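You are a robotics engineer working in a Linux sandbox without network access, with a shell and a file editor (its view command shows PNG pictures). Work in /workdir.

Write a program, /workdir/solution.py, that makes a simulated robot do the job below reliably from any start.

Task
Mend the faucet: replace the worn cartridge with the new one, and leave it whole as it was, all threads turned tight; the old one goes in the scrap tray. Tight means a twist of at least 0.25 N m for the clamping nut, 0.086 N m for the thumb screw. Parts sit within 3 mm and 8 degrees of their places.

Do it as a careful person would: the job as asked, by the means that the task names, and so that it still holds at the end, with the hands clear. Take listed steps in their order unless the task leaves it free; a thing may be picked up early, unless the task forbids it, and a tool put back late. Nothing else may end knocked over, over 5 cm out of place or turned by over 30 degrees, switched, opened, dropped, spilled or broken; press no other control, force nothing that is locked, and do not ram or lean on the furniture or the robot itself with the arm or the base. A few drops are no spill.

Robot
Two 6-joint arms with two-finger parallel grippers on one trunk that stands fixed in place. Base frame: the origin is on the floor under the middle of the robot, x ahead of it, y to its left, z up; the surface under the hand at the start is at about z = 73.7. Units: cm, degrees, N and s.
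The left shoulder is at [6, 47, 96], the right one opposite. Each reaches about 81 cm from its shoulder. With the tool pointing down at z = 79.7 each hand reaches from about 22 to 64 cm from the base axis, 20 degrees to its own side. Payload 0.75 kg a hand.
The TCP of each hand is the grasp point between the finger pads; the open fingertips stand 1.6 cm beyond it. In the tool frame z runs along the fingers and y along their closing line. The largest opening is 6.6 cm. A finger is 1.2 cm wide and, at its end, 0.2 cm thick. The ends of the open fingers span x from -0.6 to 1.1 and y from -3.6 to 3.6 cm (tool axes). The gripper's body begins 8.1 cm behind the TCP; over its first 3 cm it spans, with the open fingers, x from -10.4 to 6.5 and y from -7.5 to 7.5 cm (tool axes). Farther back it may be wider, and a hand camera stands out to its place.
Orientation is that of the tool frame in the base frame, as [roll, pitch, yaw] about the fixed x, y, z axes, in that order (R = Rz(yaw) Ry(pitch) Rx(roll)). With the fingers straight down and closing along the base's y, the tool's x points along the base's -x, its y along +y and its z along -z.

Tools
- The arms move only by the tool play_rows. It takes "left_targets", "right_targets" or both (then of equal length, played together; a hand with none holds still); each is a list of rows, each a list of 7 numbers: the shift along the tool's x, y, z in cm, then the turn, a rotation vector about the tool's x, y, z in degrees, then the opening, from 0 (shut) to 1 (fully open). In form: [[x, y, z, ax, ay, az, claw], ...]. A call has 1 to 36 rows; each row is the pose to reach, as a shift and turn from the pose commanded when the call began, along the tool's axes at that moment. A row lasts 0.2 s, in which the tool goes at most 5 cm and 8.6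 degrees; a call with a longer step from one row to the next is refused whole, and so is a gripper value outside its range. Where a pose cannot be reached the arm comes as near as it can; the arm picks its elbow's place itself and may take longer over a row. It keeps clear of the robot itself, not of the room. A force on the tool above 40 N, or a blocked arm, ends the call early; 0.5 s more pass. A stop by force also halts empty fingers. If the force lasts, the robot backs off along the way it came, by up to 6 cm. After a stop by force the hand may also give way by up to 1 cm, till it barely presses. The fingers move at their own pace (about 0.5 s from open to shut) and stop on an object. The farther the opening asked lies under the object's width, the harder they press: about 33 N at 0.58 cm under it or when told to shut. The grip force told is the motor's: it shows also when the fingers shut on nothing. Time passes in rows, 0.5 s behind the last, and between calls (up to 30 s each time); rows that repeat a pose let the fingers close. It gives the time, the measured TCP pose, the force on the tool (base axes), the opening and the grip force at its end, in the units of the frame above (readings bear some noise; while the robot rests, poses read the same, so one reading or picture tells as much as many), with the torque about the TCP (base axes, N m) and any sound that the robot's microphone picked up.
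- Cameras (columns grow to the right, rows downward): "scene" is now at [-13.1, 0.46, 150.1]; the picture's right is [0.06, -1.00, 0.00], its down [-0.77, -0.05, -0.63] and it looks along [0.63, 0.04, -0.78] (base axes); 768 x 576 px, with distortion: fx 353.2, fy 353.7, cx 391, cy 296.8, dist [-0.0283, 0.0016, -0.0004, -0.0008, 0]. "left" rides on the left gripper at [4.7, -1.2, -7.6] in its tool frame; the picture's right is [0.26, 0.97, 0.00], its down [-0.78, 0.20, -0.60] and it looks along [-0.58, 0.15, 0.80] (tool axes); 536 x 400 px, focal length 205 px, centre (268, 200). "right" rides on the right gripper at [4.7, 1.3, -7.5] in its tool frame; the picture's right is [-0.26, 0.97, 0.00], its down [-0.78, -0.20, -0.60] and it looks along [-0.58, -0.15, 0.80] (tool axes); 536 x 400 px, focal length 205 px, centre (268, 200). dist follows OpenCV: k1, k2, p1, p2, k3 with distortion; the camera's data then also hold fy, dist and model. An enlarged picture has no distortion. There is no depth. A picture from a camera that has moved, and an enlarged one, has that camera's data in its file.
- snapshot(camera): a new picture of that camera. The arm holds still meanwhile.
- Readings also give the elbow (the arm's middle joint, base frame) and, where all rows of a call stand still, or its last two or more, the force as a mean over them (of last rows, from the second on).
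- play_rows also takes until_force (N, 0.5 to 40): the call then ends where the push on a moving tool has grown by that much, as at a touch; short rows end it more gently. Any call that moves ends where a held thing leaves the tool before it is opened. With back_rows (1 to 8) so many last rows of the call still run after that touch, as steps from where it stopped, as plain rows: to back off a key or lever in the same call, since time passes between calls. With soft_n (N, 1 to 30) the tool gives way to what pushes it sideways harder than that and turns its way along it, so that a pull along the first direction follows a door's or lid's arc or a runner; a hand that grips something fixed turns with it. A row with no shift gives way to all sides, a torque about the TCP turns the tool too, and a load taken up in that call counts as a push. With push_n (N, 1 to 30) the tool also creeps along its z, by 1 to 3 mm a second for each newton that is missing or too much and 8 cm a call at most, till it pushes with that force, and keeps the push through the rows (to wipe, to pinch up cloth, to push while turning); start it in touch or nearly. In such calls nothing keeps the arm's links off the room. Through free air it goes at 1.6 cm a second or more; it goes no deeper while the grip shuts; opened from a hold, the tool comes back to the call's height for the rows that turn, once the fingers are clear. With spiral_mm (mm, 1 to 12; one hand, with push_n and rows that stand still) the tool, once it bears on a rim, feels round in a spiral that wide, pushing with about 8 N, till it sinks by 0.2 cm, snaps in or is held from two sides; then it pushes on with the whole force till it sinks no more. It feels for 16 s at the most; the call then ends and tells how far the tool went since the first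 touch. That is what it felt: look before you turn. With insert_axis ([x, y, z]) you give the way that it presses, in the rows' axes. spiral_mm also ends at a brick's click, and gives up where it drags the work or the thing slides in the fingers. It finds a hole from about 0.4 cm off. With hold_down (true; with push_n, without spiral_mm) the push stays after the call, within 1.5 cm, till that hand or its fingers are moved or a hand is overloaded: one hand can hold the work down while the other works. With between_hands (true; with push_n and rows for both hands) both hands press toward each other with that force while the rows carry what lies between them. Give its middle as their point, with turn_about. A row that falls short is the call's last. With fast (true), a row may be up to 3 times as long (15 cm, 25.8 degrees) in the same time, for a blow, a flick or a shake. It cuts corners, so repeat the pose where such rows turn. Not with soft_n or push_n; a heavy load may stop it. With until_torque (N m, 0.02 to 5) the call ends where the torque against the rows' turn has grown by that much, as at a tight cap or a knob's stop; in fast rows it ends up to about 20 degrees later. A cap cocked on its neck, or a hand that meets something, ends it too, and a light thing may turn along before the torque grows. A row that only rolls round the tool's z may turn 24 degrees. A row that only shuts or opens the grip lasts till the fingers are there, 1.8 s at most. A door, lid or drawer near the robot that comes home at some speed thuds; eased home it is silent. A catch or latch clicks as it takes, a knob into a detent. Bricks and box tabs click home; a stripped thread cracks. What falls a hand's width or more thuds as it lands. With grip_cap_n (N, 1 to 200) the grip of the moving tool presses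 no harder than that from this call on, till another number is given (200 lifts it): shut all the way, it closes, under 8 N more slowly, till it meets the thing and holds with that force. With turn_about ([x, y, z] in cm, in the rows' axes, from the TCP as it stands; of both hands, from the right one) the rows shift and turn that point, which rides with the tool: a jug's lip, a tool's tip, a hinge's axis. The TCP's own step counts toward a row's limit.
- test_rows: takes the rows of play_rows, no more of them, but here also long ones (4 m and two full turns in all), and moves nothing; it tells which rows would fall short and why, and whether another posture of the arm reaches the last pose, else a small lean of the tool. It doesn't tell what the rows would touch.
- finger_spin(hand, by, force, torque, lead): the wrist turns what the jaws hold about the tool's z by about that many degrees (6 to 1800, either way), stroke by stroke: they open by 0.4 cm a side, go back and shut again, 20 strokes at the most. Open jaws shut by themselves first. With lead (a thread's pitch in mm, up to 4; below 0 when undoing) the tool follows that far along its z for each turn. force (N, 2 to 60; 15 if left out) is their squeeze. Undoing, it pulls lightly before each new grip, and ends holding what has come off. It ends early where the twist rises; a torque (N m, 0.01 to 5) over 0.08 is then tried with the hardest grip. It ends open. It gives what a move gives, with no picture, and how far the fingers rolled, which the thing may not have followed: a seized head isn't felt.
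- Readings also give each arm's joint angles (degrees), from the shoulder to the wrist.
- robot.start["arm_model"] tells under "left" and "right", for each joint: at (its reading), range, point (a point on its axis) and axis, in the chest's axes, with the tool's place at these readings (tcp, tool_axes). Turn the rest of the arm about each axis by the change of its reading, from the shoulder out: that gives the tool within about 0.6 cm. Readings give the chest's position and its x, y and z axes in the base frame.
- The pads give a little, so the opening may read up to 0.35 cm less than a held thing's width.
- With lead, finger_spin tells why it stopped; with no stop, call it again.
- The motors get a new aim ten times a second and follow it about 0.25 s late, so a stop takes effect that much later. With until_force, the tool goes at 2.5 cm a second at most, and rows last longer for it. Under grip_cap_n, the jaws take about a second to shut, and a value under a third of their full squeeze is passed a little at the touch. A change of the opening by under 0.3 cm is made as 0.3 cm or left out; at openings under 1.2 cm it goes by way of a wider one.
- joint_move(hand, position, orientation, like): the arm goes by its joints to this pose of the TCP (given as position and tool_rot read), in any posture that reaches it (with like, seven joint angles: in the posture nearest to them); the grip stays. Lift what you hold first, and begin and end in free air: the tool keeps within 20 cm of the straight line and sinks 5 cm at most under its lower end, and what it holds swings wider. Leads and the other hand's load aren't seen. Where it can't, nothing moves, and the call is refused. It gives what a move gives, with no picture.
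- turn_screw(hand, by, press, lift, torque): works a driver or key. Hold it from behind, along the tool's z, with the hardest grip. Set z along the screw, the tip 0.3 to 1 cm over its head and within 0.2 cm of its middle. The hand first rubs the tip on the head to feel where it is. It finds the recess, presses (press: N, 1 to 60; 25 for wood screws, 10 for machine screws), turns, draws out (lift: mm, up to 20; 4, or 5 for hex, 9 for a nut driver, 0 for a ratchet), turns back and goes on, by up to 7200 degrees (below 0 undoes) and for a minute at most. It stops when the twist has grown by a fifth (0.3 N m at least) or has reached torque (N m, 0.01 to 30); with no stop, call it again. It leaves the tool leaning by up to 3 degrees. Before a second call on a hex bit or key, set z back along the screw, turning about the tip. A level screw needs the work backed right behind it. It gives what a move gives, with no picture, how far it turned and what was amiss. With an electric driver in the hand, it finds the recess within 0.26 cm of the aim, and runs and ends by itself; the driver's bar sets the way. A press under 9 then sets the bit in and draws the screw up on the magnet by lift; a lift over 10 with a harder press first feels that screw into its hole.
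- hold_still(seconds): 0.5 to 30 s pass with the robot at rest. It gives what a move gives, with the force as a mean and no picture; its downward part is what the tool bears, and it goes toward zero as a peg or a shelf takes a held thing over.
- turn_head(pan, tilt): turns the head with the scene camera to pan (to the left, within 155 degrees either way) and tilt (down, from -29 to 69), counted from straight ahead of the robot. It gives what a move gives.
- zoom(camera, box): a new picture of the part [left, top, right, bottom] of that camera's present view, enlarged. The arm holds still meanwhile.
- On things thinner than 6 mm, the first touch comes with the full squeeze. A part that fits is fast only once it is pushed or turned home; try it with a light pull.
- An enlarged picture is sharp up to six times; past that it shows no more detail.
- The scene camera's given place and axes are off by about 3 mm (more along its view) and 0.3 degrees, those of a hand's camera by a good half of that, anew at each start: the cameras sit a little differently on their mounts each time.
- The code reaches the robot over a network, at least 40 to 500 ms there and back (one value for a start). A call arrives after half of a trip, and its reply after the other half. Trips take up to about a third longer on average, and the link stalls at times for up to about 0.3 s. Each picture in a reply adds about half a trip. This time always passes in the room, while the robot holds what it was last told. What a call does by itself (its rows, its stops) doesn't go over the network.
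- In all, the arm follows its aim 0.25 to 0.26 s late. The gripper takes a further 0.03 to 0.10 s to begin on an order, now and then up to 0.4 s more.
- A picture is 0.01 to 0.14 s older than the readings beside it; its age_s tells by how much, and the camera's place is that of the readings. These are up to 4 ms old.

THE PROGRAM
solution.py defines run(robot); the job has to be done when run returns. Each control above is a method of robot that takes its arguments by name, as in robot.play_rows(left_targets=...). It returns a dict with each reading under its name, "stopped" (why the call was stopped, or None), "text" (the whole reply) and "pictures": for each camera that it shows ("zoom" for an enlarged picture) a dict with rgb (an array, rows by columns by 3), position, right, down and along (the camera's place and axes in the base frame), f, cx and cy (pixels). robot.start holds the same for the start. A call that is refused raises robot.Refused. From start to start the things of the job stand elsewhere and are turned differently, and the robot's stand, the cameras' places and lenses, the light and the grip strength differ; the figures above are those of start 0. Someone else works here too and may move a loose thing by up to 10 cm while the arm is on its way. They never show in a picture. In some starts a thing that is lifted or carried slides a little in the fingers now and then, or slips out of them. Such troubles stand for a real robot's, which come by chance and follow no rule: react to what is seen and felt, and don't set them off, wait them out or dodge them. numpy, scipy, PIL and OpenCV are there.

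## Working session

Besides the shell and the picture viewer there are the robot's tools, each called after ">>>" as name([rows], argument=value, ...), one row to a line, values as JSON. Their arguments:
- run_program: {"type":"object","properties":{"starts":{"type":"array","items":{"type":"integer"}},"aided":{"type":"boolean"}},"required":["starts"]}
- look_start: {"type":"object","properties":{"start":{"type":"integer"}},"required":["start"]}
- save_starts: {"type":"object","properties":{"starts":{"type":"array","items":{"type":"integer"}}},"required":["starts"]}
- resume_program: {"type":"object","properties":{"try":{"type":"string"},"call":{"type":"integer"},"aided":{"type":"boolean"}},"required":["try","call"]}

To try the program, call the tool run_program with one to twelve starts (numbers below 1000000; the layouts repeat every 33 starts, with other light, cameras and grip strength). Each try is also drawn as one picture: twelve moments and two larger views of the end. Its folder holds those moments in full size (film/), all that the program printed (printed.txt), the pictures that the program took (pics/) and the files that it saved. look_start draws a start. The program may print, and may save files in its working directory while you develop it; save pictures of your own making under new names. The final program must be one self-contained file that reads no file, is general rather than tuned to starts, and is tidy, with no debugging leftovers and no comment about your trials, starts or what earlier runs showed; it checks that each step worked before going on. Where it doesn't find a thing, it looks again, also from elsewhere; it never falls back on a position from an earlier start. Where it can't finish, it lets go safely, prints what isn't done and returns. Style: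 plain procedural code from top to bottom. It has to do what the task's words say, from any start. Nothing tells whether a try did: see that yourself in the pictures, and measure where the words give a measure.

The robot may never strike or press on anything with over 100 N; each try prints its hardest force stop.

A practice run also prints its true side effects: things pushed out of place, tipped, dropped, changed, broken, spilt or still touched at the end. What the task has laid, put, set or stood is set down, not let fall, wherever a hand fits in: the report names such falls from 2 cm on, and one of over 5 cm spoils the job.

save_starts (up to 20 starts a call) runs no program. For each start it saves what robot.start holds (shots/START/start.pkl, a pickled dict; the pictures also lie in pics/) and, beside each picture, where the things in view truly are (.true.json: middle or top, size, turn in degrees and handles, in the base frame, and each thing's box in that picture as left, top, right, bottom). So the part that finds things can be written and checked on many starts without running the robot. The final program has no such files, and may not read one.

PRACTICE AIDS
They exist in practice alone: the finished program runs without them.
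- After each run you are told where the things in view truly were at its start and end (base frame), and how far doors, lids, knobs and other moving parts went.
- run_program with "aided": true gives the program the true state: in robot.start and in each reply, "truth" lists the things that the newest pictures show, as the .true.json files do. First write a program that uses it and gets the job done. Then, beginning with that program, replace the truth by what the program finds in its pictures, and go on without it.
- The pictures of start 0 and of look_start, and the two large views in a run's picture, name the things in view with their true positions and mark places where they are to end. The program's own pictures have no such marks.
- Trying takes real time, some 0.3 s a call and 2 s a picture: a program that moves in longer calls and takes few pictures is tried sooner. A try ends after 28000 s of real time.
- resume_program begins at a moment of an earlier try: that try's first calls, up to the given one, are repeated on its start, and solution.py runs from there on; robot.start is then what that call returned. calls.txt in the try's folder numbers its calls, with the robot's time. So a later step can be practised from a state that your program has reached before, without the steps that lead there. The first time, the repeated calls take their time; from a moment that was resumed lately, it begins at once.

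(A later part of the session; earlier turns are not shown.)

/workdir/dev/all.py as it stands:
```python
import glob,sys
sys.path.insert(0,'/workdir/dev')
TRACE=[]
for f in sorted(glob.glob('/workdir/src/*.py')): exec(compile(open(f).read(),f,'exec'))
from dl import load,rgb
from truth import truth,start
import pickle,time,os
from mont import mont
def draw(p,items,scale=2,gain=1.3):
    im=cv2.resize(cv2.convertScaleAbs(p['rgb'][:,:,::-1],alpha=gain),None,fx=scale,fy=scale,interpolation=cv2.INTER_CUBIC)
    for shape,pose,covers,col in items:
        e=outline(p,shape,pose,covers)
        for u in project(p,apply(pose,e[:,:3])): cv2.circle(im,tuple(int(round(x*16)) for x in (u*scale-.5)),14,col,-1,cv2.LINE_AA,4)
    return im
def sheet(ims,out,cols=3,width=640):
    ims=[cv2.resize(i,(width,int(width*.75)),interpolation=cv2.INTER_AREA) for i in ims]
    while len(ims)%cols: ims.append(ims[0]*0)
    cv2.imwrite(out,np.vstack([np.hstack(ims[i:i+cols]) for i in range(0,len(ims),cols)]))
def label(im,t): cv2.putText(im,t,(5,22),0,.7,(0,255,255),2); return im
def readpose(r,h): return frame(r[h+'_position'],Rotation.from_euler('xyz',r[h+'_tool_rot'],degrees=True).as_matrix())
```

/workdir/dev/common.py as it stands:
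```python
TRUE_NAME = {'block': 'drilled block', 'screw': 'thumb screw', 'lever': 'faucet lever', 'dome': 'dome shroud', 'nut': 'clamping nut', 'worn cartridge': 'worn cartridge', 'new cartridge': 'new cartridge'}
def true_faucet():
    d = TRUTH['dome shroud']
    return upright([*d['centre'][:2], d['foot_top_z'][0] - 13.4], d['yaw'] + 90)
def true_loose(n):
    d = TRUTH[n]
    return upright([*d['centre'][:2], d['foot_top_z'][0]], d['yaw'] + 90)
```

```bash
cd /workdir && cat src/h_steps.py
```

```text
def locate_tray(job):
    near = job.faucet[:3, 3] - [0, 20, 0] if job.tray is None else job.tray[:3, 3]
    for view in look_around(job, near):
        tray = find_tray(job, view)
        if tray is not None:
            job.tray = tray
            return
    raise Stuck("the scrap tray isn't to be found")


def forget(job, name):
    if name in job.loose:
        job.last_seen = job.loose.pop(name)[:3, 3]


def locate(job, name):
    """Find a part that is in no known place: back on the faucet if it fell there, or else lying about."""
    if fell_on_faucet(job):
        park(job, job.worker)
        error = seat_error(job, name)
        if error and error[0] < CAUGHT[name]:
            job.mounted[name] = error[0]
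            return
    for view in look_around(job, job.last_seen):
        pose = find_part(job, view, name)
        if pose is not None:
            job.loose[name] = tidied(name, pose)
            print("located", name, pose[:3, 3], "tilt", tilt_of(pose)); tr(TRUE_NAME[name])  # dev
            return
    raise Stuck(f"the {name} isn't to be found")


# ---------------------------------------------------------------- handling the parts

ENTRY = {"new cartridge": 1.96, "nut": 2.1, "dome": 2.8, "lever": 1.95, "screw": 1.2}  # over its seat, a part meets a narrow fit
CAUGHT = {"worn cartridge": 1.3, "new cartridge": 1.3, "nut": 0.75, "dome": 0.8, "lever": 0.7, "screw": 0.6}  # under this height it has entered that fit
SEATED = {"new cartridge": 0.55, "nut": 0.8, "dome": 0.35, "lever": 0.38, "screw": 0.6}  # and under this it is in place
WIGGLE = {"new cartridge": 6, "nut": 10, "dome": 10, "lever": 6, "screw": 0}
PUSHES = {"new cartridge": (0, 3, 6, 9, 12, 16), "dome": (0, 4, 8, 12, 16, 20), "lever": (0, 2, 4)}
STANDS_UP = {"worn cartridge": 20, "new cartridge": 20, "nut": 40, "dome": 30, "lever": 40, "screw": 0}  # let go at less tilt, it stands
PITCH = {"nut": 0.15, "screw": 0.07}
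THREAD_TURNS = 3.3
TIGHT = {"nut": 0.25, "screw": 0.086}  # N m
FEELING_LEAN = 15  # when the hand leans more, the joints' friction blurs the twist that it feels, and the slipping grip has to set it


def height_over(arm, pose):
    return (tool_pose(arm) @ arm.hold - pose)[2, 3]


def clear_of_faucet(job, arm, place, gap):
    """The tool's pose that holds its part straight over this place, with this gap to the faucet's top."""
    return raised(place, faucet_top(job) + gap - points_of(SHAPE[arm.held], place)[:, 2].min()) @ inverse(arm.hold)


def grasp(arm, name, pose, force=200):
    """Shut the fingers on a part; where they catch on something wider under it, try a little higher."""
    start, arm.sought = tool_pose(arm), name
    width = width_in(name, inverse(pose) @ start)
    for height in (0, 0.25, 0.5):
        if height:
            settle(arm, raised(start, height), 0.1)
        set_grip(arm, 0, force)
        show(arm, "grasp " + name)  # dev
        excess = arm.width - width + 0.1
        if abs(excess) < (0.4 if tilt_of(pose) < 30 else 0.65):
            arm.held, arm.hold, arm.span, arm.sought = name, inverse(tool_pose(arm)) @ pose, width, None
            return
        set_grip(arm, max(open_width(width), min(arm.width + 0.6, FULL_WIDTH)))
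        if excess < 0:
            break
    raise Mishap(f"the fingers didn't get hold of the {name}")


def release(arm):
    move(arm, tool_pose(arm), push=0)
    set_grip(arm, open_width(arm.span))
    arm.held = None


def light_step(arm):
    """How far past a touch the hand may be sent down for it to bear on with some 6 N."""
    return float(np.clip(6 * np.radians(leverage(arm, arm.angles) ** 2 / STIFFNESS).sum(), 0.25, 0.7))


def work_down(arm, target, twist, push=0):
    """Let the held part down by one step toward the target, twisting it to and fro; gives how far it sank."""
    before = height_over(arm, target)
    goal = raised(target, before - light_step(arm))
    path = between(tool_pose(arm), goal @ inverse(arm.hold), 0.3, 5)
    if twist:
        path += [goal @ upright(0, twist * a) @ inverse(arm.hold) for a in (0.6, 1, 0.4, -0.4, -1, -0.4, 0.4, 0.7, 0, -0.5, 0)]
    follow(arm, path, push)
    print("      down", twist, push, (tool_pose(arm) @ arm.hold - target)[:3, 3], arm.robot.last[arm.side + "_force"], TRUTH.get(TRUE_NAME[arm.held], {}).get("centre"))  # dev
    return before - height_over(arm, target)


def lower(arm, target, floor, twist=0):
    """Let the held part down till it bears on something or is only floor cm over the target."""
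    while height_over(arm, target) > floor:
        if work_down(arm, target, 0) < 0.3 * light_step(arm) and (not twist or work_down(arm, target, twist) < 0.12):
            break


def over_faucet(job, name, grip):
    """The pose of a grip on a mounted part, raised till the fingertips are clear of the faucet's top."""
    place = place_on_faucet(job, name)
    return raised(place @ grip, max(faucet_top(job) + 1.2 - place[2, 3] - TIP[name], 2))


def reach_mounted(job, arm, name, grip):
    above, goal = over_faucet(job, name, grip), place_on_faucet(job, name) @ grip
    take_turn(job, arm)
    set_grip(arm, FULL_WIDTH)
    travel(job, arm, above)
    sight(job, arm)
    set_grip(arm, open_width(WIDTH[name] + (1.2 if name == "screw" else 0)))
    settle(arm, above, 0.2)
    arm.sought = name
    move(arm, goal, 1.0)
    settle(arm, goal, 0.12)


def swivel(arm, place, name, lean, last, push=None):
    """Swing the hand round a part's axis to this yaw."""
    middle = heading_to(arm, place[:3, 3]) - yaw_of(place)
    first = middle + wrap(yaw_of(inverse(place) @ tool_pose(arm)) + 180 - middle)
    count = int(abs(last - first) / (8 if lean else 20 if push is None else 15)) + 1
    follow(arm, [place @ grip_on(name, yaw, lean) for yaw in np.linspace(first, last, count + 1)[1:]], push)


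def comes_free(arm, pull):
    """Try the held part with a pull."""
    before = tool_pose(arm)
    move(arm, raised(before, 0.7), 0.3, push=-pull)
    show(arm, "pulled %d %.2f" % (pull, (tool_pose(arm) - before)[2, 3])); tr(TRUE_NAME[arm.held])  # dev
    return (tool_pose(arm) - before)[2, 3] > 0.3


def unscrew(job, arm, name):
    """Undo a thread stroke by stroke."""
    turns = job.mounted[name] / PITCH[name]
    lean, low, high = plan_strokes(job, arm, name)
    print("strokes", name, lean, low, high)  # dev
    reach_mounted(job, arm, name, grip_on(name, low, lean))
    while True:
        grasp(arm, name, place_on_faucet(job, name))
        turns += (high - low) / 360
        job.mounted[name] = min(turns, THREAD_TURNS) * PITCH[name]
        place = place_on_faucet(job, name)
        swivel(arm, place, name, lean, high, 0)
        show(arm, "turned %.2f" % turns); tr(TRUE_NAME[name])  # dev
        release(arm)
        if turns > THREAD_TURNS:
            break
        swivel(arm, place, name, lean, low)
        settle(arm, place @ grip_on(name, low, lean), 0.15)
    move(arm, over_faucet(job, name, grip_on(name, high, lean)), 1.0)


def take_off(job, name, goals=None):
    """Free a part and draw it straight up off the faucet, if possible with a grip that can take it on to one of the goals."""
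    if name in PITCH:
        unscrew(job, job.worker, name)
    place = place_on_faucet(job, name)
    plan = goals and plan_grip(job, [job.worker], name, place, goals) or plan_grip(job, [job.worker], name, place)
    if not plan:
        raise Stuck(f"the {name} is out of reach")
    arm, grip = plan
    reach_mounted(job, arm, name, grip)
    grasp(arm, name, place)
    if not any(comes_free(arm, pull) for pull in range(1, 7 if name in ("nut", "lever", "screw") else 27, 5)):
        job.mounted[name] = 0.0
        raise Mishap(f"the {name} doesn't come off")
    del job.mounted[name]
    place = upright(place[:3, 3], yaw_of(tool_pose(arm) @ arm.hold))
    for pull in (0, 0, 0, 5, 10, 15):
        if height_over(arm, place) < 1.5:
            move(arm, raised(place, height_over(arm, place) + 1.2) @ inverse(arm.hold), 0.4, push=-pull)
    move(arm, clear_of_faucet(job, arm, place, 1.2), 0.6, push=0)
    check_hold(job, arm)
    tr(TRUE_NAME[name])  # dev


def at_rest(name, pose):
    """The pose into which a part sinks when it is let go in this one."""
    rest = tilted(pose, 0 if tilt_of(pose) < STANDS_UP[name] + 5 else 90 if tilt_of(pose) < 135 else 180)
    return tidied(name, raised(rest, points_of(SHAPE[name], pose)[:, 2].min() - points_of(SHAPE[name], rest)[:, 2].min()))


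def set_down(job, arm, target):
    name = arm.held
    travel(job, arm, raised(target, 3.5) @ inverse(arm.hold))
    check_hold(job, arm)
    if within_tray(job, target[:3, 3], 0) and not tray_is_there(job, hand_view(arm)):
        locate_tray(job)
        if not within_tray(job, target[:3, 3], 3):
            raise Mishap("the scrap tray has been moved")
    move(arm, raised(target, 0.9) @ inverse(arm.hold), 0.8)
    lower(arm, target, -2)
    pose = tool_pose(arm) @ arm.hold
    print("set down", name, pose[:3, 3], "over", height_over(arm, target), "tilt", tilt_of(pose)); tr(TRUE_NAME[name])  # dev
    if abs(height_over(arm, target)) > 1.3:
        job.bare &= np.linalg.norm(GRID[..., :2] - target[:2, 3], axis=2) > 4
        raise Mishap(f"the {name} finds no footing there")
    release(arm)
    job.loose[name] = at_rest(name, pose)
    move(arm, raised(tool_pose(arm), 4), 1.0)
    return True


def lay_down(job, arm, toward, suits=lambda pose: True):
    """Set the held part down on bare table, as near to upright as the grip allows, and if possible so that it rests in a pose that suits."""
    for tilt in (*range(0, STANDS_UP[arm.held], 9), 90, 75, 110, 60, 45, 180, 25):
        spots = free_spots(job, arm, toward, tilt)
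        for first in spots:
            choices = itertools.islice(itertools.chain([first], spots), 90)
            return set_down(job, arm, next((spot for spot in choices if suits(at_rest(arm.held, spot))), first))
    raise Stuck(f"there is no room for the {arm.held}")


def confirm(job, arm, name, span):
    """Have the hand's camera make sure of a loose part's place."""
    expected = job.loose[name]
    if not look_at_loose(job, arm, name, span):
        forget(job, name)
        raise Mishap(f"the {name} is no longer where it was")
    if length((job.loose[name] - expected)[:2, 3]) > 2.5 or length(turn_of(inverse(expected) @ job.loose[name])) > 25:
        raise Mishap(f"the {name} lies otherwise than it seemed")


def pick_up(job, arm, name, grip):
    take_turn(job, arm)
    set_grip(arm, FULL_WIDTH)
    travel(job, arm, raised(job.loose[name] @ grip, 5.5))
    confirm(job, arm, name, 70)
    set_grip(arm, open_width(width_in(name, grip)))
    settle(arm, raised(job.loose[name] @ grip, 4), 0.25)
    move(arm, raised(job.loose[name] @ grip, 0.5), 1.0)
    confirm(job, arm, name, 30)
    settle(arm, job.loose[name] @ grip, 0.12)
    grasp(arm, name, job.loose[name])
    del job.loose[name]
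    move(arm, raised(tool_pose(arm), 3), 0.5, push=0)
    check_hold(job, arm)
    tr(TRUE_NAME[name])  # dev


def insert(job, arm, target):
    """Bring the held part down from over its target, feeling round in a spiral if need be; tells whether it has entered its fit."""
    name = arm.held
    for attempt in range(12):
        aside = frame(0.13 * np.sqrt(max(attempt - 1, 0)) * turn([0, 0, 137.5 * attempt])[0]) @ target
        settle(arm, raised(aside, ENTRY[name] + 0.45) @ inverse(arm.hold))
        lower(arm, aside, 0.15, WIGGLE[name])
        if name == "screw":
            check_hold(job, arm)
        print("   insert", name, attempt, "%.2f" % height_over(arm, target)); tr(TRUE_NAME[name])  # dev
        if height_over(arm, target) < CAUGHT[name]:
            return True
        move(arm, raised(aside, ENTRY[name] + 0.45) @ inverse(arm.hold), 0.5, push=0)
        check_hold(job, arm)
    print(f"The {name} doesn't go in; it will be taken anew.")
    tell("[%d] NO FIT %s" % (len(LOG) + BASE, name))  # dev
    return False


def put_on(job, arm, target):
    """Fit the held part and press it home, the dome till it snaps on; tells whether it went in."""
    name, arm.snapped = arm.held, False
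    travel(job, arm, clear_of_faucet(job, arm, target, 1.0))
    check_hold(job, arm)
    if name == "screw":
        sight(job, arm)
    settle(arm, clear_of_faucet(job, arm, target, 0.6), 0.15)
    if not insert(job, arm, target):
        return False
    for push in PUSHES.get(name, ()):
        work_down(arm, target, 5, push)
        if height_over(arm, target) < (-0.6 if name == "dome" else 0.1) or arm.snapped and push:
            break
    release(arm)
    job.mounted[name] = THREAD_TURNS * PITCH.get(name, 0)
    tr(TRUE_NAME[name])  # dev
    move(arm, raised(tool_pose(arm), 3), 1.0)
    return True


def twist_of(arm):
    """The torque that the wrist's last joint puts on the held part about the vertical, clockwise."""
    axis = tool_pose(arm)[:3, 2]
    readings = [arm.torque] + [note(arm, arm.robot.hold_still(seconds=0.5))[arm.side + "_torque"] for _ in range(2)]
    return float(np.mean(readings, axis=0) @ axis / axis[2])


def pull_tight(job, arm, name, lean, first, last):
    """One stroke in small steps, with a grip that slips at about twice the twist asked for; tells whether that twist was felt."""
    place, (step, force) = seat_of(job, name), {"nut": (2.5, 27), "screw": (5, 32)}[name]
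    swivel(arm, place, name, lean, first - step)
    idle, twist = twist_of(arm), 0
    grasp(arm, name, place, force)
    for yaw in np.arange(first - step, last + step, -step)[:12]:
        swivel(arm, place, name, lean, yaw - step, 0)
        twist = max(twist, twist_of(arm) - idle)
        show(arm, "tight idle %.3f twist %.3f lag %s" % (idle, twist, TRACE[-1][4] - TRACE[-1][5])); tr(TRUE_NAME[name])  # dev
        if twist > 1.8 * TIGHT[name] and lean < FEELING_LEAN:
            break
    release(arm)
    return twist > 1.3 * TIGHT[name]


def screw_in(job, arm, name):
    """Run a thread down with a light grip that slips once it is home, then pull it tight; tells whether it got tight."""
    lean, low, high = plan_strokes(job, arm, name)
    print("strokes", name, lean, low, high)  # dev
    reach_mounted(job, arm, name, grip_on(name, high, lean))
    angle_left, pulls = 360 * job.mounted[name] / PITCH[name] + (0 if lean < FEELING_LEAN else 60), 0
    while pulls < 8:
        place = place_on_faucet(job, name)
        if angle_left > 0:
            stroke = min(angle_left, high - low)
            grasp(arm, name, place, 12 if pulls < 2 else 22)
            swivel(arm, place, name, lean, high - stroke, 3)
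            show(arm, "in %.0f lag %s" % (angle_left, (TRACE[-1][4] - TRACE[-1][5]))); tr(TRUE_NAME[name])  # dev
            angle_left -= stroke
            job.mounted[name] = angle_left / 360 * PITCH[name]
            release(arm)
        elif pull_tight(job, arm, name, lean, high, low) or (lean >= FEELING_LEAN and pulls):
            break
        else:
            angle_left, pulls = 90, pulls + 1
        swivel(arm, place, name, lean, high)
        settle(arm, place @ grip_on(name, high, lean), 0.15)
    move(arm, raised(tool_pose(arm), 2), 1.0)
    return pulls < 8
```

```bash
cd /workdir && cat src/b_shapes.py src/c_fit.py src/e_look.py
```

```text
# ---------------------------------------------------------------- the things of the job
# Each frame has z up along the thing's axis. The spout and the handle point along -x, the cartridge's two lugs along y.

STAND = [box((-7.5, 7.5), (-10, 10), (3.59, 6.13), 0.4),
         box((-9.91, 9.91), (6.02, 10), (0.1, 3.59), 0.4), box((-9.91, 9.91), (-10, -6.02), (0.1, 3.59), 0.4),
         lathe([(2.86, 6.13), (2.86, 6.655)], [1], 0.3), lathe([(2.567, 6.85), (2.567, 13.395)], [1], 0.3),
         solid([[x, y, z - drop] for x, z in ((-2, 10.49), (-11, 10.89)) for y in (-1.58, 1.58) for drop in (0, 1.6)],
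               [segment([-3, y, 9.99], [-10, y, 10.29], 0.4) for y in (-1.58, 1.58)]),
         lathe([(1.836, 13.395), (1.836, 14.56)]), mark(1.545, 14.56)]
HANDLE_SECTION = [(-0.915, 0.3), (0.915, 0.3), (-0.6, 0), (0.6, 0), (-0.6, 0.6), (0.6, 0.6)]
CARTRIDGE = [lathe([(1.51, 0), (1.51, 3.17)]), lathe([(1.0, 3.17), (1.0, 4.29)]),
             box((-0.49, 0.49), (-0.49, 0.49), (4.29, 6.6), 0.12), mark(0.21, 6.6),
             box((-0.27, 0.27), (-1.83, -1.3), (1.245, 1.98), 0.12), box((-0.27, 0.27), (1.3, 1.83), (1.245, 1.98), 0.12)]
SHAPE = {
    "worn cartridge": CARTRIDGE,
    "new cartridge": CARTRIDGE,
    "nut": [lathe([(2.228, 0), (2.228, 2.357), (2.1, 2.484)], [0, 2]), mark(1.106, 2.484), mark(1.86, 0)],
    "dome": [lathe([(2.562, 0)] + [(1.579 + 0.983 * np.cos(a), 2.627 + 0.983 * np.sin(a)) for a in np.linspace(0, np.pi / 2, 10)], [0]),
             mark(1.232, 3.61), mark(2.35, 0)],
    "lever": [lathe([(1.964, 0), (1.964, 2.19), (1.749, 2.406)]), mark(1.8, -0.12), box((-0.56, 0.56), (-0.56, 0.56), (-0.12, 0.3), 0.12),
              mark(0.18, 2.406, -1.21, 0.605), mark(0.18, 2.406, -1.21, -0.605), mark(0.25, 2.406),
              solid([[x, y, z - drop] for x, z in ((-1.7, 1.89), (-8.47, 3.05)) for y, drop in HANDLE_SECTION],
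                    [segment([-1.7, y, 1.89 - drop], [-8.47, y, 3.05 - drop], 0.3) for y, drop in HANDLE_SECTION])],
    "screw": [lathe([(0.88, 0.07), (0.88, 1.21), (0.798, 1.3)], [0, 2], 0.12), lathe([(0.09, -1.2), (0.18, -1.02), (0.18, 0)], [0], 0.06)],
}
SEAT = {"worn cartridge": 12.6, "new cartridge": 12.6, "nut": 13.71, "dome": 13.4, "lever": 17.25, "screw": 19.66}
LYING = [(90, roll) for roll in (0, 40, 140, 180, 220, 320)]
RESTS = {"worn cartridge": [(0, 0), *LYING], "new cartridge": [(0, 0), *LYING],  # ways to rest: tipped about y, rolled about the axis
         "nut": [(0, 0), (90, 0), (180, 0)], "dome": [(0, 0), (90, 0), (180, 0)], "screw": [(90, 0), (180, 0)],
         "lever": [(0, 0), (-20, 0), (184, 0), (90, 97), (90, -97)]}
TRAY = [box((-6.5, 6.5), (-5, 5), (0, 0.4), 1), box((-6.5, 6.5), (-5, -4.7), (0, 2.8)), box((-6.5, 6.5), (4.7, 5), (0, 2.8)),
        box((-6.5, -6.2), (-5, 5), (0, 2.8)), box((6.2, 6.5), (-5, 5), (0, 2.8))]
LEAFLET = [solid([[z * 0.51, y, z] for y in np.linspace(-21, 21, 22) for z in np.linspace(0, 26.5, 16)] + [[19.3, -21, 0], [19.3, 21, 0]],
                 [box((0, 0.1), (-21, 21), (0, 29.7), 1, frame(axes=turn([0, 27, 0])))["edges"]])]
PLINTH = [box((8, 18.2), (-60, 60), (80, 84), 0.3)]  # the robot's own, in the base frame


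def faucet_shape(parts):
    """The stand with these parts on it, each given with its height over its seat."""
    return STAND + [piece for name, height in parts.items() for piece in lifted(SHAPE[name], SEAT[name] + height)]


@lru_cache
def finger_shape(width):
    blade = [(x, y, 1.65) for x in (-0.65, 0.68) for y in (-0.03, 0.3)] + [(x, y, -4.3) for x in (-2.1, 2.1) for y in (-0.03, 3)]
    root = [(x, y, z) for x in (-3, 3) for y in (0.6, 3.2) for z in (-4.3, -8)]
    return [solid([[x, side * (width / 2 + y), z] for x, y, z in corners]) for corners in (blade, root) for side in (-1, 1)]


@lru_cache
def hand_shape(width):
    return finger_shape(width) + [box((-10.9, 7), (-8, 8), (-22, -7.6)), box((3, 7), (-3.2, 3.2), (-10, -6.3))]


def points_of(shape, pose):
    return apply(pose, np.vstack([np.vstack([piece["corners"], piece["edges"][::3, :3]]) for piece in shape]))


# ---------------------------------------------------------------- fitting shapes to pictures

def camera_pose(picture):
    axes = np.column_stack([picture["right"], picture["down"], picture["along"]])
    return frame(picture["position"], Rotation.from_matrix(axes).as_matrix())


def project(picture, points):
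    return points[..., :2] / np.maximum(points[..., 2:], 0.5) * picture["f"] + [picture["cx"], picture["cy"]]


def tones(picture, blur):
    """The picture on a log scale, where contrast doesn't depend on the light."""
    if ("tones", blur) not in picture:
        picture["tones", blur] = np.log(cv2.GaussianBlur(np.asarray(picture["rgb"], np.float32), (0, 0), blur) + 25)
    return picture["tones", blur]


def sample(image, pixels):
    flat = np.asarray(pixels, np.float32).reshape(-1, 2)
    padded = np.resize(flat, (len(flat) // 1000 + 1, 1000, 2))
    values = cv2.remap(image, padded, None, cv2.INTER_LINEAR, borderMode=cv2.BORDER_REPLICATE)
    return values.reshape(-1, *image.shape[2:])[:len(flat)].reshape(*pixels.shape[:-1], *image.shape[2:])


def hidden(points, bodies):
    """Which of these points lie behind or in the bodies, given as (shape, pose); all in the camera's frame."""
    result = np.zeros(len(points), bool)
    for shape, pose in bodies:
        back = inverse(pose)
        eye, rays = back[:3, 3], points @ back[:3, :3].T
        for piece in shape:
            if piece["planes"] is not None:
                normals = piece["planes"][:, :3]
                rate = rays @ normals.T + 1e-12
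                crossing = -(normals @ eye + piece["planes"][:, 3] + 0.02) / rate
                enters = np.where(rate < 0, crossing, 0).max(axis=1)
                leaves = np.where(rate > 0, crossing, 1).min(axis=1)
                result |= np.maximum(enters, 0) < np.minimum(leaves, 1)
    return result


def outline(picture, shape, pose, covers=()):
    """The visible points on a shape's edges and silhouettes, each with its tangent, in the shape's frame."""
    eye = inverse(pose)[:3, 3]
    edges = []
    for piece in shape:
        edges.append(piece["edges"])
        for (r0, z0), (r1, z1) in zip(piece["profile"], piece["profile"][1:]):
            cosine = ((z1 - z0) * r0 + (r0 - r1) * (z0 - eye[2])) / ((z1 - z0) * np.hypot(*eye[:2]) + 1e-9)
            if abs(cosine) < 1:
                for a in np.arctan2(eye[1], eye[0]) + np.arccos(cosine) * np.array([-1, 1]):
                    c, s = np.cos(a), np.sin(a)
                    edges.append(segment([r0 * c, r0 * s, z0], [r1 * c, r1 * s, z1], piece["gap"]))
    edges = np.vstack(edges)
    points = apply(pose, edges[:, :3])
    pixels = project(picture, points)
    inside = (points[:, 2] > 1) & (pixels > 3).all(axis=1) & (pixels < np.array(picture["rgb"].shape[1::-1]) - 4).all(axis=1)
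    return edges[inside & ~hidden(points, [(shape, pose), *covers])]


def edge_pixels(picture, edges, pose):
    pixels = project(picture, apply(pose, edges[:, :3]))
    along = project(picture, apply(pose, edges[:, :3] + 0.01 * edges[:, 3:])) - pixels
    along /= np.linalg.norm(along, axis=1, keepdims=True) + 1e-12
    return pixels - 0.5, along[:, ::-1] * [1, -1]


def edge_candidates(picture, pixels, normals, reach):
    """Where along each normal the picture has an edge (pixels), and how clear it is (0 to 1)."""
    steps = np.arange(-reach - 2, reach + 3)
    lines = pixels[:, None] + normals[:, None] * steps[None, :, None]
    aside = (normals[:, ::-1] * [1, -1])[:, None]
    colours = np.exp(np.mean([sample(tones(picture, 0.8), lines + k * aside) for k in (-3, -1.5, 0, 1.5, 3)], axis=0))
    slope = np.linalg.norm(colours[:, 2:] - colours[:, :-2], axis=2)
    before, here, after = slope[:, :-2], slope[:, 1:-1], slope[:, 2:]
    peak = (here > before) & (here >= after)
    offsets = steps[2:-2] + np.where(peak, 0.5 * (before - after) / np.minimum(before - 2 * here + after, -1e-6), 0)
    contrast = (here / colours[:, 2:-2].mean(axis=2)) ** 2
    return offsets, np.where(peak, contrast / (contrast + 0.12 ** 2), 0)


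def fit(picture, shape, pose, slack, covers=(), reach=8.0, pivot=(0, 0, 0), prior=None):
    """Refine a shape's pose in the camera's frame by its edges.

    slack tells how far the pose may lie from the prior: shifts along and turns about the shape's axes at the pivot.
    Gives the pose and the share of the visible edges that the picture bears out.
    """
    prior = pose if prior is None else prior
    centre = frame(pivot)
    stiffness = 1 / np.r_[slack[:3], np.radians(slack[3:])] ** 2
    support = 0.0
    for width in np.geomspace(max(reach / 2, 1.0), 1.0, 5):
        edges = outline(picture, shape, pose, covers)
        if len(edges) < 12:
            return pose, 0.0
        anchors, normals = edge_pixels(picture, edges, pose)
        offsets, clarity = edge_candidates(picture, anchors, normals, int(2.5 * width + 1))
        rows = np.arange(len(edges))
        for _ in range(4):
            points = apply(pose, edges[:, :3])
            gaps = offsets - ((project(picture, points) - 0.5 - anchors) * normals).sum(axis=1)[:, None]
            likely = clarity * np.exp(-0.5 * (gaps / width) ** 2)
            best = likely.argmax(axis=1)
            gap, support = gaps[rows, best], float(likely[rows, best].mean())
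            weight = likely[rows, best] / (2 * width) ** 2
            pull = np.column_stack([normals, -(normals * points[:, :2]).sum(axis=1) / points[:, 2]]) * picture["f"] / points[:, 2:]
            pull = pull @ pose[:3, :3]
            jacobian = np.hstack([pull, np.cross(edges[:, :3] - pivot, pull)])
            away = inverse(prior @ centre) @ pose @ centre
            away = np.r_[away[:3, 3], np.radians(turn_of(away))]
            step = np.linalg.solve(jacobian.T * weight @ jacobian + np.diag(stiffness), jacobian.T @ (weight * gap) - stiffness * away)
            pose = pose @ centre @ frame(step[:3], turn(np.degrees(step[3:]))) @ inverse(centre)
    return pose, support


def edge_map(picture, blur):
    """How clear an edge each pixel has, for each of eight directions of its normal."""
    if ("edges", blur) not in picture:
        image = tones(picture, blur)
        dx, dy = (cv2.Sobel(image, cv2.CV_32F, i, 1 - i) * blur / 4 for i in (1, 0))
        xx, xy, yy = (dx * dx).sum(axis=2), (dx * dy).sum(axis=2), (dy * dy).sum(axis=2)
        layers = []
        for a in np.arange(8) * np.pi / 8:
            power = np.maximum((xx - yy) * np.float32(np.cos(2 * a)) + xy * np.float32(2 * np.sin(2 * a)), 0)
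            layers.append(np.pad((power / (xx + yy + 0.1 ** 2))[1:-1, 1:-1] ** 2, 1))
        picture["edges", blur] = np.array(layers)
    return picture["edges", blur]


def slide(picture, shape, poses, span, covers=(), blur=2.0):
    """Slide each pose's outline up to span pixels over the picture; gives the poses at their best places, best first."""
    layers = edge_map(picture, blur)
    shifts = np.arange(-int(span / blur), int(span / blur) + 1) * int(blur)
    found = []
    for pose in poses:
        edges = outline(picture, shape, pose, covers)
        if len(edges) < 12:
            continue
        pixels, normals = edge_pixels(picture, edges[::1 + len(edges) // 250], pose)
        layer = np.round(np.arctan2(normals[:, 1], normals[:, 0]) * 8 / np.pi).astype(int) % 8
        columns = np.clip(np.round(pixels[:, :1]).astype(int) + shifts, 0, layers.shape[2] - 1)
        rows = np.clip(np.round(pixels[:, 1:]).astype(int) + shifts, 0, layers.shape[1] - 1)
        scores = layers[layer[:, None, None], rows[:, :, None], columns[:, None, :]].mean(axis=0)
        row, column = np.unravel_index(scores.argmax(), scores.shape)
        middle = pixels.mean(axis=0) - [picture["cx"], picture["cy"]]
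        a, b = np.r_[middle, picture["f"]], np.r_[middle + shifts[[column, row]], picture["f"]]
        axis = np.cross(a, b)
        swing = turn(axis / (length(axis) + 1e-9) * np.degrees(np.arctan2(length(axis), a @ b)))
        found.append(((scores.max() - 0.15) * len(edges), frame(axes=swing) @ pose))
    return [pose for _, pose in sorted(found, key=lambda item: -item[0])]


def search(picture, shape, poses, span, slack, covers=(), pivot=(0, 0, 0), count=3):
    """Of the fits near these poses, the one that accounts for the most edges, and its support."""
    fits = []
    for pose in slide(picture, shape, poses, span, covers)[:count]:
        rough = fit(picture, shape, pose, slack, covers, 6, pivot)[0]
        fits.append(fit(picture, shape, rough, slack, covers, 3, pivot, pose))
    return max(fits, key=lambda item: (item[1] - 0.3) * len(outline(picture, shape, item[0], covers)), default=(poses[0], 0.0))


# ---------------------------------------------------------------- looking with a hand's camera

ERROR_SIZES = np.array([1, 0.7, 0.7, 3, 3, 2, 0.4, 0.4, 0.4, 0.2, 0.2, 0.15, 0.2, 0.2, 0.2])


def hand_picture(arm):
    return arm.robot.snapshot(camera=arm.side)["pictures"][arm.side]


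def seen_from(arm, pose):
    return inverse(tool_pose(arm) @ arm.camera) @ pose


def finger_cover(arm):
    return finger_shape(arm.width), inverse(arm.camera)


def hand_covers(job, arm):
    return [finger_cover(arm)] + ([(SHAPE[arm.held], inverse(arm.camera) @ arm.hold)] if arm.held else [])


def sight(job, arm, picture=None):
    """Tell from the faucet in the hand's picture where the hand truly is, and correct the arm's errors by that."""
    picture = picture or hand_picture(arm)
    covers = hand_covers(job, arm)
    doubt = (-4, 0, 4) if len(arm.sightings) < 2 else (0,)
    guesses = [seen_from(arm, turned(job.faucet, [x, y, z], tool_pose(arm)[:3, 3])) for x in doubt for y in doubt for z in doubt]
    pose, support = search(picture, faucet_shape(job.mounted), guesses, 20, [1, 1, 1, 5, 5, 5], covers, (0, 0, 15))
    if support < 0.52:
        print("   sight failed %.2f" % support)  # dev
        return False
    arm.sightings.append((arm.angles, pose @ frame(UP * 17)))

    def misses(errors):
        camera, result = frame(errors[9:12], turn(errors[12:])) @ arm.mount, [errors / ERROR_SIZES / 2]
        for angles, seen in arm.sightings:
            gap = inverse(raised(job.faucet, 17)) @ true_pose(arm, angles, errors) @ camera @ seen
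            result.append(np.r_[gap[:3, 3] / 0.08, turn_of(gap) / 0.4] * 15 / length(seen[:3, 3]))
        return np.hstack(result)

    before = misses(arm.errors)[-6:] * [.08, .08, .08, .4, .4, .4]  # dev
    arm.errors = least_squares(misses, arm.errors, loss="soft_l1", x_scale=ERROR_SIZES, max_nfev=25, ftol=1e-4).x
    arm.camera = frame(arm.errors[9:12], turn(arm.errors[12:])) @ arm.mount
    print("   sight %.2f" % support, before, misses(arm.errors)[-6:] * [.08, .08, .08, .4, .4, .4])  # dev
    return True


def close_up(robot, camera, view, points, margin):
    """An enlarged picture of these points, given in the frame of a camera whose whole picture is like view."""
    pixels, size = project(view, points), np.array(view["rgb"].shape[1::-1])
    half = size * np.clip(((np.ptp(pixels, axis=0) + 2 * margin) / size).max(), 1 / 6, 1) / 2
    middle = np.clip((pixels.min(axis=0) + pixels.max(axis=0)) / 2, half, size - half)
    return robot.zoom(camera=camera, box=np.round(np.r_[middle - half, middle + half]).astype(int).tolist())["pictures"]["zoom"]


def hand_close_up(arm, shape, pose, margin):
    return close_up(arm.robot, arm.side, arm.view, points_of(shape, pose), margin)


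def slack_in(pose, shifts, turns):
    """Slacks along and about the outer axes, taken over to the axes of this pose."""
    return np.sqrt(np.square([shifts, turns]) @ pose[:3, :3] ** 2).ravel()


def check_hold(job, arm):
    """Measure anew how the held part lies in the fingers; that it has swung is believed where it fits the picture clearly better."""
    shape, known, best = SHAPE[arm.held], arm.hold, 0.36
    covers = [finger_cover(arm), (STAND, seen_from(arm, job.faucet))]
    picture = hand_close_up(arm, shape, inverse(arm.camera) @ known, 35)
    for span in (0, 12, 36):
        guesses = [inverse(arm.camera) @ turned(known, [0, a, 0], UP) for a in range(-span, span + 1, 6)]
        slack = slack_in(known, [0.3, 0.15, 0.3], [1.5, 5 if span else 1, 3])
        pose, support = search(picture, shape, guesses, max(2 * span, 30), slack, covers, apply(inverse(known), UP))
        if support > best + 0.04:
            arm.hold, best = arm.camera @ pose, support
        if span and best > 0.4:
            break
    print("   hold %s %.2f" % (arm.held, best), arm.hold[:3, 3], "change", (arm.hold - known)[:3, 3], turn_of(arm.hold @ inverse(known)))  # dev
    keep(picture, shape, inverse(arm.camera) @ arm.hold, covers, "hold %.2f" % best)  # dev
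    if tilt_of(inverse(known) @ arm.hold) > 12:
        raise Mishap(f"the {arm.held} has swung round in the fingers")


def tidied(name, pose):
    """A loose part's pose as seen, made quite upright if it is nearly so; a round part that lies gets its y axis level."""
    if tilt_of(pose) < 7:
        return tilted(pose, 0, TIP[name] + 1)
    return pose @ upright(0, np.degrees(np.arctan2(pose[2, 1], pose[2, 0]))) if name in ROUND else pose


def look_at_loose(job, arm, name, span):
    """Measure anew where a part lies; tells whether it was seen near its known place."""
    shape, known, height = SHAPE[name], job.loose[name], TIP[name] + 1
    standing = tilt_of(known) < 1
    rolls = (0,) if name in ROUND else (0, -10, 10) if standing else range(-45, 46, 15)
    guesses = [seen_from(arm, turned(known @ upright(0, roll), UP * yaw, apply(known, UP * height)))
               for roll in rolls for yaw in ((0,) if standing else (0, -10, 10))]
    covers = hand_covers(job, arm) + [(other, seen_from(arm, pose)) for other, pose in known_things(job) if pose is not known]
    picture = hand_close_up(arm, shape, guesses[0], 40)
    slack = slack_in(known, [1, 1, 0.5], [1.5, 1.5, 10] if standing else [10, 10, 10])
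    pose, support = search(picture, shape, guesses, span, slack, covers, UP * height)
    keep(picture, shape, pose, covers, "loose %.2f" % support)  # dev
    pose = tool_pose(arm) @ arm.camera @ pose
    print("   loose %s %.2f" % (name, support), pose[:3, 3], "change", (pose - job.loose[name])[:3, 3], turn_of(pose @ inverse(job.loose[name])))  # dev
    if support > 0.35:
        job.loose[name] = tidied(name, pose)
    return support > 0.35
```

```bash
cd /workdir && cat dev/c16.py dev/x23.py dev/mk.py; ls dev runs | tr '\n' ' '
```

```text
"""side-view holds with the true pose from the sighting that follows"""
exec(open('/workdir/dev/all.py').read())
import re
out=[]
for run in sys.argv[1:]:
    P={p['call']:p for p in load(run).values()}
    Fs=[f for f in pickle.load(open(f'runs/{run}/fits.pkl','rb')) if f[1].startswith('hold')]
    log=pickle.load(open(f'runs/{run}/log.pkl','rb')); ck=pickle.load(open(f'runs/{run}/check.pkl','rb'))
    job=pickle.loads(ck[max(ck)]); arm=job.worker
    for k,(c,tag,U,pose) in enumerate(Fs):
        if c+1 in P and log[c][0]=='snapshot':
            q=rgb(dict(P[c+1])); T=q['truth']; d=T['dome shroud']; s=T['thumb screw']
            F=upright([*d['centre'][:2], d['foot_top_z'][0] - 13.4], d['yaw'] + 90)
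            note(arm,q['read'])
            cov=[finger_cover(arm),(SHAPE['screw'],pose)]
            G=[seen_from(arm,turned(job.faucet,[x,y,0],tool_pose(arm)[:3,3])) for x in (-3,0,3) for y in (-3,0,3)]
            seen,sup=search(q,faucet_shape(dict.fromkeys(['dome','lever'],0)),G,20,[1,1,1,5,5,5],cov,(0,0,15))
            centre=apply(seen@inverse(F),s['centre']); up=seen[:3,2]
            c0=Fs[k-1][0]
            out.append((run,c,rgb(dict(P[c])),rgb(dict(P[c0])),arm.camera,pose,arm.width,centre,up,s['tilt']))
            e=apply(pose,UP*0.05)-centre
            print(run,c,'%.2f'%sup,'lean %d'%(180-tilt_of(arm.camera@pose)),'err cam',e,'true tilt',s['tilt'],'fit tilt',np.degrees(np.cross(up,pose[:3,2])),'true in tool',apply(arm.camera,centre))
pickle.dump(out,open('tmp/sideholds.pkl','wb'))
def main(robot):
    job = new_job(robot); JOB[:] = [job]
    for arm in job.arms.values(): swing_to(arm, rest_pose(arm))
    s0 = np.array(TRUTH['thumb screw']['centre'])
    persist(job, survey, 'new cartridge')
    def st(ref):
        s = TRUTH['thumb screw']; n = sum('insert screw' in l for l in OUT[st.n:]); st.n = len(OUT)
        return '(%d,%d,%d)/%d x%d L%d' % (*np.round((np.array(s['centre']) - ref) * 10), s['tilt'], n, 180 - tilt_of(job.worker.hold))
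    st.n = 0; res = []
    try:
        for k in range(3):
            persist(job, remove, 'screw')
            res.append('T' + st(job.loose['screw'][:3, 3]))
            persist(job, install, 'screw')
            res.append('F' + st(s0))
            if len(LOG) > 300: break
    finally: tell(*res)
"""python3 dev/mk.py dev/xN.py [try call]  -> solution.py"""
import sys,glob,pickle,base64
src=''.join(open(f).read() for f in sorted(glob.glob('/workdir/src/*.py')))
src=src.replace('def run(robot):','def real_run(robot):')
src+=open('/workdir/dev/wrap.py').read()
if len(sys.argv)>2:
    c=int(sys.argv[3]); src+='BASE=%d\nSTATE=%r\n'%(c,base64.b64encode(pickle.load(open('/workdir/runs/%s/check.pkl'%sys.argv[2],'rb'))[c]))
else: src+='BASE=0\n'
src+=open('/workdir/dev/common.py').read()+open(sys.argv[1]).read()
open('/workdir/solution.py','w').write(src)
compile(src,'s','exec')
dev: a5.py a6.py all.py b1.py ba.py c10.py c11.py c12.py c13.py c14.py c15.py c16.py c17.py c9.py calls.py common.py d3.py dl.py e1.py e2.py e3.py e4.py e5.py e6.py e7.py ed10.py ed11.py ed12.py ed13.py ed14.py ed15.py ed16.py ed17.py ed18.py ed19.py ed20.py ed21.py ed22.py ed23.py ed24.py ed9.py fits.py kin.py lay.py lib0.py m1.py m2.py m3.py maps.py mk.py models.py mont.py p1.py p2.py sim.py stats.py sub.py t1.py tru.py truth.py v1.py w1.py wrap.py x1.py x10.py x11.py x12.py x13.py x14.py x15.py x16.py x17.py x18.py x19.py x2.py x20.py x21.py x22.py x23.py x3.py x4.py x5.py x6.py x7.py x8.py x9.py  runs: 003_start0 007_start0 008_start0 009_start0 010_start0 011_start0 012_start0 012_start1 012_start7 013_start0 014_start0 015_start0 016_start0 017_start0 018_start0 018_start1 018_start13 018_start7 019_start1 019_start13 020_start1 021_start1 021_start13 021_start7 022_start0 022_start13 022_start7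 023_start13 024_start16 024_start25 024_start28 024_start3 024_start4 024_start58 025_start0 025_start5 026_start0 027_start0 028_start0 029_start0 030_start0 031_start10 031_start19 031_start2 031_start25 031_start4 031_start48 031_start58 031_start7 032_start1 032_start11 032_start12 032_start13 032_start14 032_start25 032_start3 032_start48 032_start6 032_start7 032_start8 032_start9 033_start15 033_start16 033_start17 033_start18 033_start20 033_start21 033_start22 033_start23 034_start22 035_start22 036_start22 037_start22 037_start23 037_start24 037_start26 037_start27 037_start29 037_start30 037_start31 038_start24 038_start26 038_start27 038_start29 038_start30 038_start31 038_start32 038_start35 038_start36 038_start4 038_start48 038_start58 039_start24 039_start26 039_start27 039_start32 040_start24 040_start26 040_start27 040_start32 041_start24 041_start26 041_start27 041_start29 041_start30 041_start32 042_start24 042_start26 042_start27 042_start29 042_start32 043_start24 044_start24 045_start24 046_start32 046_start33 046_start34 046_start37 046_start38 046_start39 046_start4 046_start40 046_start41 046_start42 046_start48 046_start58 047_start26 047_start39 047_start42 048_start24 048_start26 048_start28 048_start37 048_start39 048_start4 048_start42 048_start48 049_start23 049_start26 049_start27 049_start28 049_start3 049_start30 049_start37 049_start40 050_start26 050_start3 050_start37 050_start39 050_start4 050_start48 
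```

```bash
cd /workdir && cat src/d_arm.py
```

```text
# ---------------------------------------------------------------- the arms
# arm.aim is the commanded pose and arm.angles are the joints as read. arm.errors tell how the arm truly differs:
# six joint offsets, a shift of its foot, and a shift and turn of its camera. All other poses are true ones.

FULL_WIDTH = 6.6
FLANGE = turn([0, 90, 0])
STIFFNESS = np.array([75.0, 460, 400, 18, 65, 18])  # N cm per degree
USUAL_LAG = np.array([[-0.15, -1.7, -0.85, -0.15, -0.2, -0.25], [0.15, -0.3, -0.05, 0.15, 0.15, 0.2]])  # of each joint, either way
LAG_SPREAD = np.array([0.25, 1.1, 1.3, 0.55, 0.6, 0.6])


def chain(arm, angles):
    """The tool's pose at these joint angles, and each joint's axis and place."""
    axes, place, joints = np.eye(3), arm.shoulder, []
    for angle, axis, link in zip(angles, (2, 1, 1, 0, 1, 0), (0, arm.links[0], arm.links[1], 0, 0, arm.links[2])):
        joints.append((axes[:, axis], place))
        axes = axes @ turn(np.eye(3)[axis] * angle)
        place = place + axes[:, 0] * link
    return frame(place, axes @ FLANGE), joints


def leverage(arm, angles):
    """How far the tool rises for a radian of each joint."""
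    tool, joints = chain(arm, angles)
    return np.array([np.cross(axis, tool[:3, 3] - place)[2] for axis, place in joints])


def joint_angles(arm, pose):
    upper, fore, hand = arm.links
    wrist = pose[:3, 3] - hand * pose[:3, 2] - arm.shoulder
    elbow = np.arccos(np.clip((wrist @ wrist - upper ** 2 - fore ** 2) / (2 * upper * fore), -1, 1))
    lift = np.arctan2(wrist[2], np.hypot(*wrist[:2])) + np.arctan2(fore * np.sin(elbow), upper + fore * np.cos(elbow))
    heading = np.arctan2(wrist[1], wrist[0])
    rest = turn([0, np.degrees(lift - elbow), 0]) @ turn([0, 0, -np.degrees(heading)]) @ pose[:3, :3] @ FLANGE.T
    return np.degrees([heading, -lift, elbow, np.arctan2(rest[1, 0], -rest[2, 0]),
                       np.arccos(np.clip(rest[0, 0], -1, 1)), np.arctan2(rest[0, 1], rest[0, 2])])


def make_arm(robot, side):
    model = robot.start["arm_model"][side]
    chest = frame(robot.start["chest position"], np.transpose(robot.start["chest axes"]))
    corners = apply(chest, [model["point"][1], model["point"][3], model["point"][5], model["tcp"]])
    arm = SimpleNamespace(robot=robot, side=side, shoulder=corners[0], links=np.linalg.norm(np.diff(corners, axis=0), axis=1),
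                          errors=np.zeros(15), sightings=[], opening=FULL_WIDTH, aim=None, held=None, hold=None, span=0,
                          snapped=False, sought=None, view=robot.start["pictures"][side], lag=USUAL_LAG.copy())
    note(arm, robot.start)
    tool, joints = chain(arm, arm.angles)
    arm.camera = arm.mount = inverse(tool) @ camera_pose(robot.start["pictures"][side])
    arm.limits = np.array([sorted(angle + np.sign(axis @ chest[:3, :3] @ model["axis"][j]) * (np.array(model["range"][j]) - model["at"][j]))
                           for j, angle, (axis, _) in zip((0, 1, 3, 4, 5, 6), arm.angles, joints)]).T
    return arm


def note(arm, reply):
    axes = Rotation.from_euler("xyz", reply[arm.side + "_tool_rot"], degrees=True).as_matrix()
    arm.angles = joint_angles(arm, frame(reply[arm.side + "_position"], axes))
    arm.width, arm.torque = reply[arm.side + "_grip_width"], np.array(reply[arm.side + "_torque"])
    arm.posture = list(reply[arm.side + "_joint angles"])
    arm.snapped |= "snap" in (reply.get("heard") or "")
    return reply


def true_pose(arm, angles, errors):
    return frame(errors[6:9]) @ chain(arm, angles + errors[:6])[0]


def tool_pose(arm):
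    return true_pose(arm, arm.angles, arm.errors)


def angles_for(arm, pose):
    return joint_angles(arm, frame(-arm.errors[6:9]) @ pose) - arm.errors[:6]


def spread(arm, pose):
    return length((pose[:3, 3] - arm.shoulder)[:2])


def reaches(arm, pose):
    angles = angles_for(arm, pose)
    within_limits = (angles > arm.limits[0] + 4).all() and (angles < arm.limits[1] - 4).all()
    return within_limits and 24 < angles[2] < 150 and angles[4] > 20 and spread(arm, pose) > 12


def heading_to(arm, place):
    return float(np.degrees(np.arctan2(place[1] - arm.shoulder[1], place[0] - arm.shoulder[0])))


def pointing_down(place, yaw=0.0, lean=0.0):
    """The tool facing along yaw with its camera behind it, and its fingers swung forward from the vertical by lean."""
    return frame(place, turn([0, 0, yaw]) @ turn([0, 180 - lean, 0]))


def swing_to(arm, pose):
    """Go by the joints, after which the commanded pose is known."""
    arm.aim = chain(arm, angles_for(arm, pose) + arm.lag.mean(axis=0))[0]
    note(arm, arm.robot.joint_move(hand=arm.side, position=arm.aim[:3, 3].tolist(), like=arm.posture,
                                   orientation=Rotation.from_matrix(arm.aim[:3, :3]).as_euler("xyz", degrees=True).tolist()))


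def between(start, goal, step, swing):
    """Poses on the straight way to the goal, at most step cm and swing degrees apart."""
    shift, rotation = goal[:3, 3] - start[:3, 3], turn_of(inverse(start) @ goal)
    count = max(1, int(np.ceil(max(length(shift) / step, length(rotation) / swing))))
    return [frame(start[:3, 3] + shift * k / count, start[:3, :3] @ turn(rotation * k / count)) for k in range(1, count + 1)]


def has_lost(arm):
    return arm.held and arm.width < 0.6 * arm.span


def play_rows(arm, aims, **options):
    """Command these poses in one call; tells whether the robot let all of them run."""
    rows = [np.r_[step[:3, 3], turn_of(step), arm.opening / FULL_WIDTH] for step in inverse(arm.aim) @ aims]
    reply = note(arm, arm.robot.play_rows(**{arm.side + "_targets": np.round(rows, 6).tolist()}, **options))
    arm.aim = aims[-1]
    if reply["stopped"] or "out of reach" in reply["text"]:
        swing_to(arm, tool_pose(arm))
    return not reply["stopped"]


def play(arm, aims):
    """Command any number of poses one after the other; tells whether the robot let all of them run."""
    aims = [pose for a, b in zip([arm.aim] + aims, aims) for pose in between(a, b, 6, 24)]
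    for first in range(0, len(aims), 36):
        done = play_rows(arm, aims[first:first + 36], fast=True)
        if has_lost(arm):
            raise Mishap(f"the {arm.held} slipped out of the fingers")
        if not done:
            return False
    return True


def follow(arm, path, push=None):
    """Lead the tool along these poses, commanding each joint ahead by the lag that its friction and load give it.

    With push, the tool may be in touch and bears down by that many newtons; without, the lags are learnt anew at the end.
    """
    last, way, aims = arm.angles, np.zeros(6), []
    for pose in path:
        angles = angles_for(arm, pose)
        way, last = np.clip(way + (angles - last) / 0.08, -1, 1), angles
        order = angles + arm.lag.mean(axis=0) + way * (arm.lag[1] - arm.lag[0]) / 2
        if push:
            order -= push * leverage(arm, angles) / STIFFNESS
        aims.append(chain(arm, np.clip(order, arm.limits[0] + 1, arm.limits[1] - 1))[0])
    start = arm.angles  # dev
    done = play(arm, aims + aims[-1:])
    TRACE.append((arm.side, start, last, way, order, arm.angles, push, len(path), len(LOG) + BASE))  # dev
    if push is None:
        if not done:
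            raise Mishap("the arm met something on its way")
        for j in np.flatnonzero((abs(way) == 1) & (abs(last - arm.angles) < 1.5)):
            arm.lag[int(way[j] > 0), j] += 0.6 * (last - arm.angles)[j]
        arm.lag = np.clip(arm.lag, USUAL_LAG - LAG_SPREAD, USUAL_LAG + LAG_SPREAD)


def move(arm, goal, step=3.0, push=None):
    follow(arm, between(tool_pose(arm), goal, step, 10), push)


def settle(arm, goal, within=0.08):
    for attempt in range(7):
        miss = length((tool_pose(arm) - goal)[:3, 3] * [1, 1, 0.5])
        if miss < within and length(turn_of(inverse(goal) @ tool_pose(arm))) < 0.8:
            return
        if attempt > 1 and miss > 0.3 or attempt == 6: print("   settle", attempt, (tool_pose(arm) - goal)[:3, 3])  # dev
        if miss > 0.5 and attempt > 2:
            swing_to(arm, tool_pose(arm))
            raise Mishap("something holds the hand up")
        move(arm, goal, 1.0)


def set_grip(arm, opening, force=200):
    arm.opening = opening
    play_rows(arm, [arm.aim] * 2, grip_cap_n=force)
```

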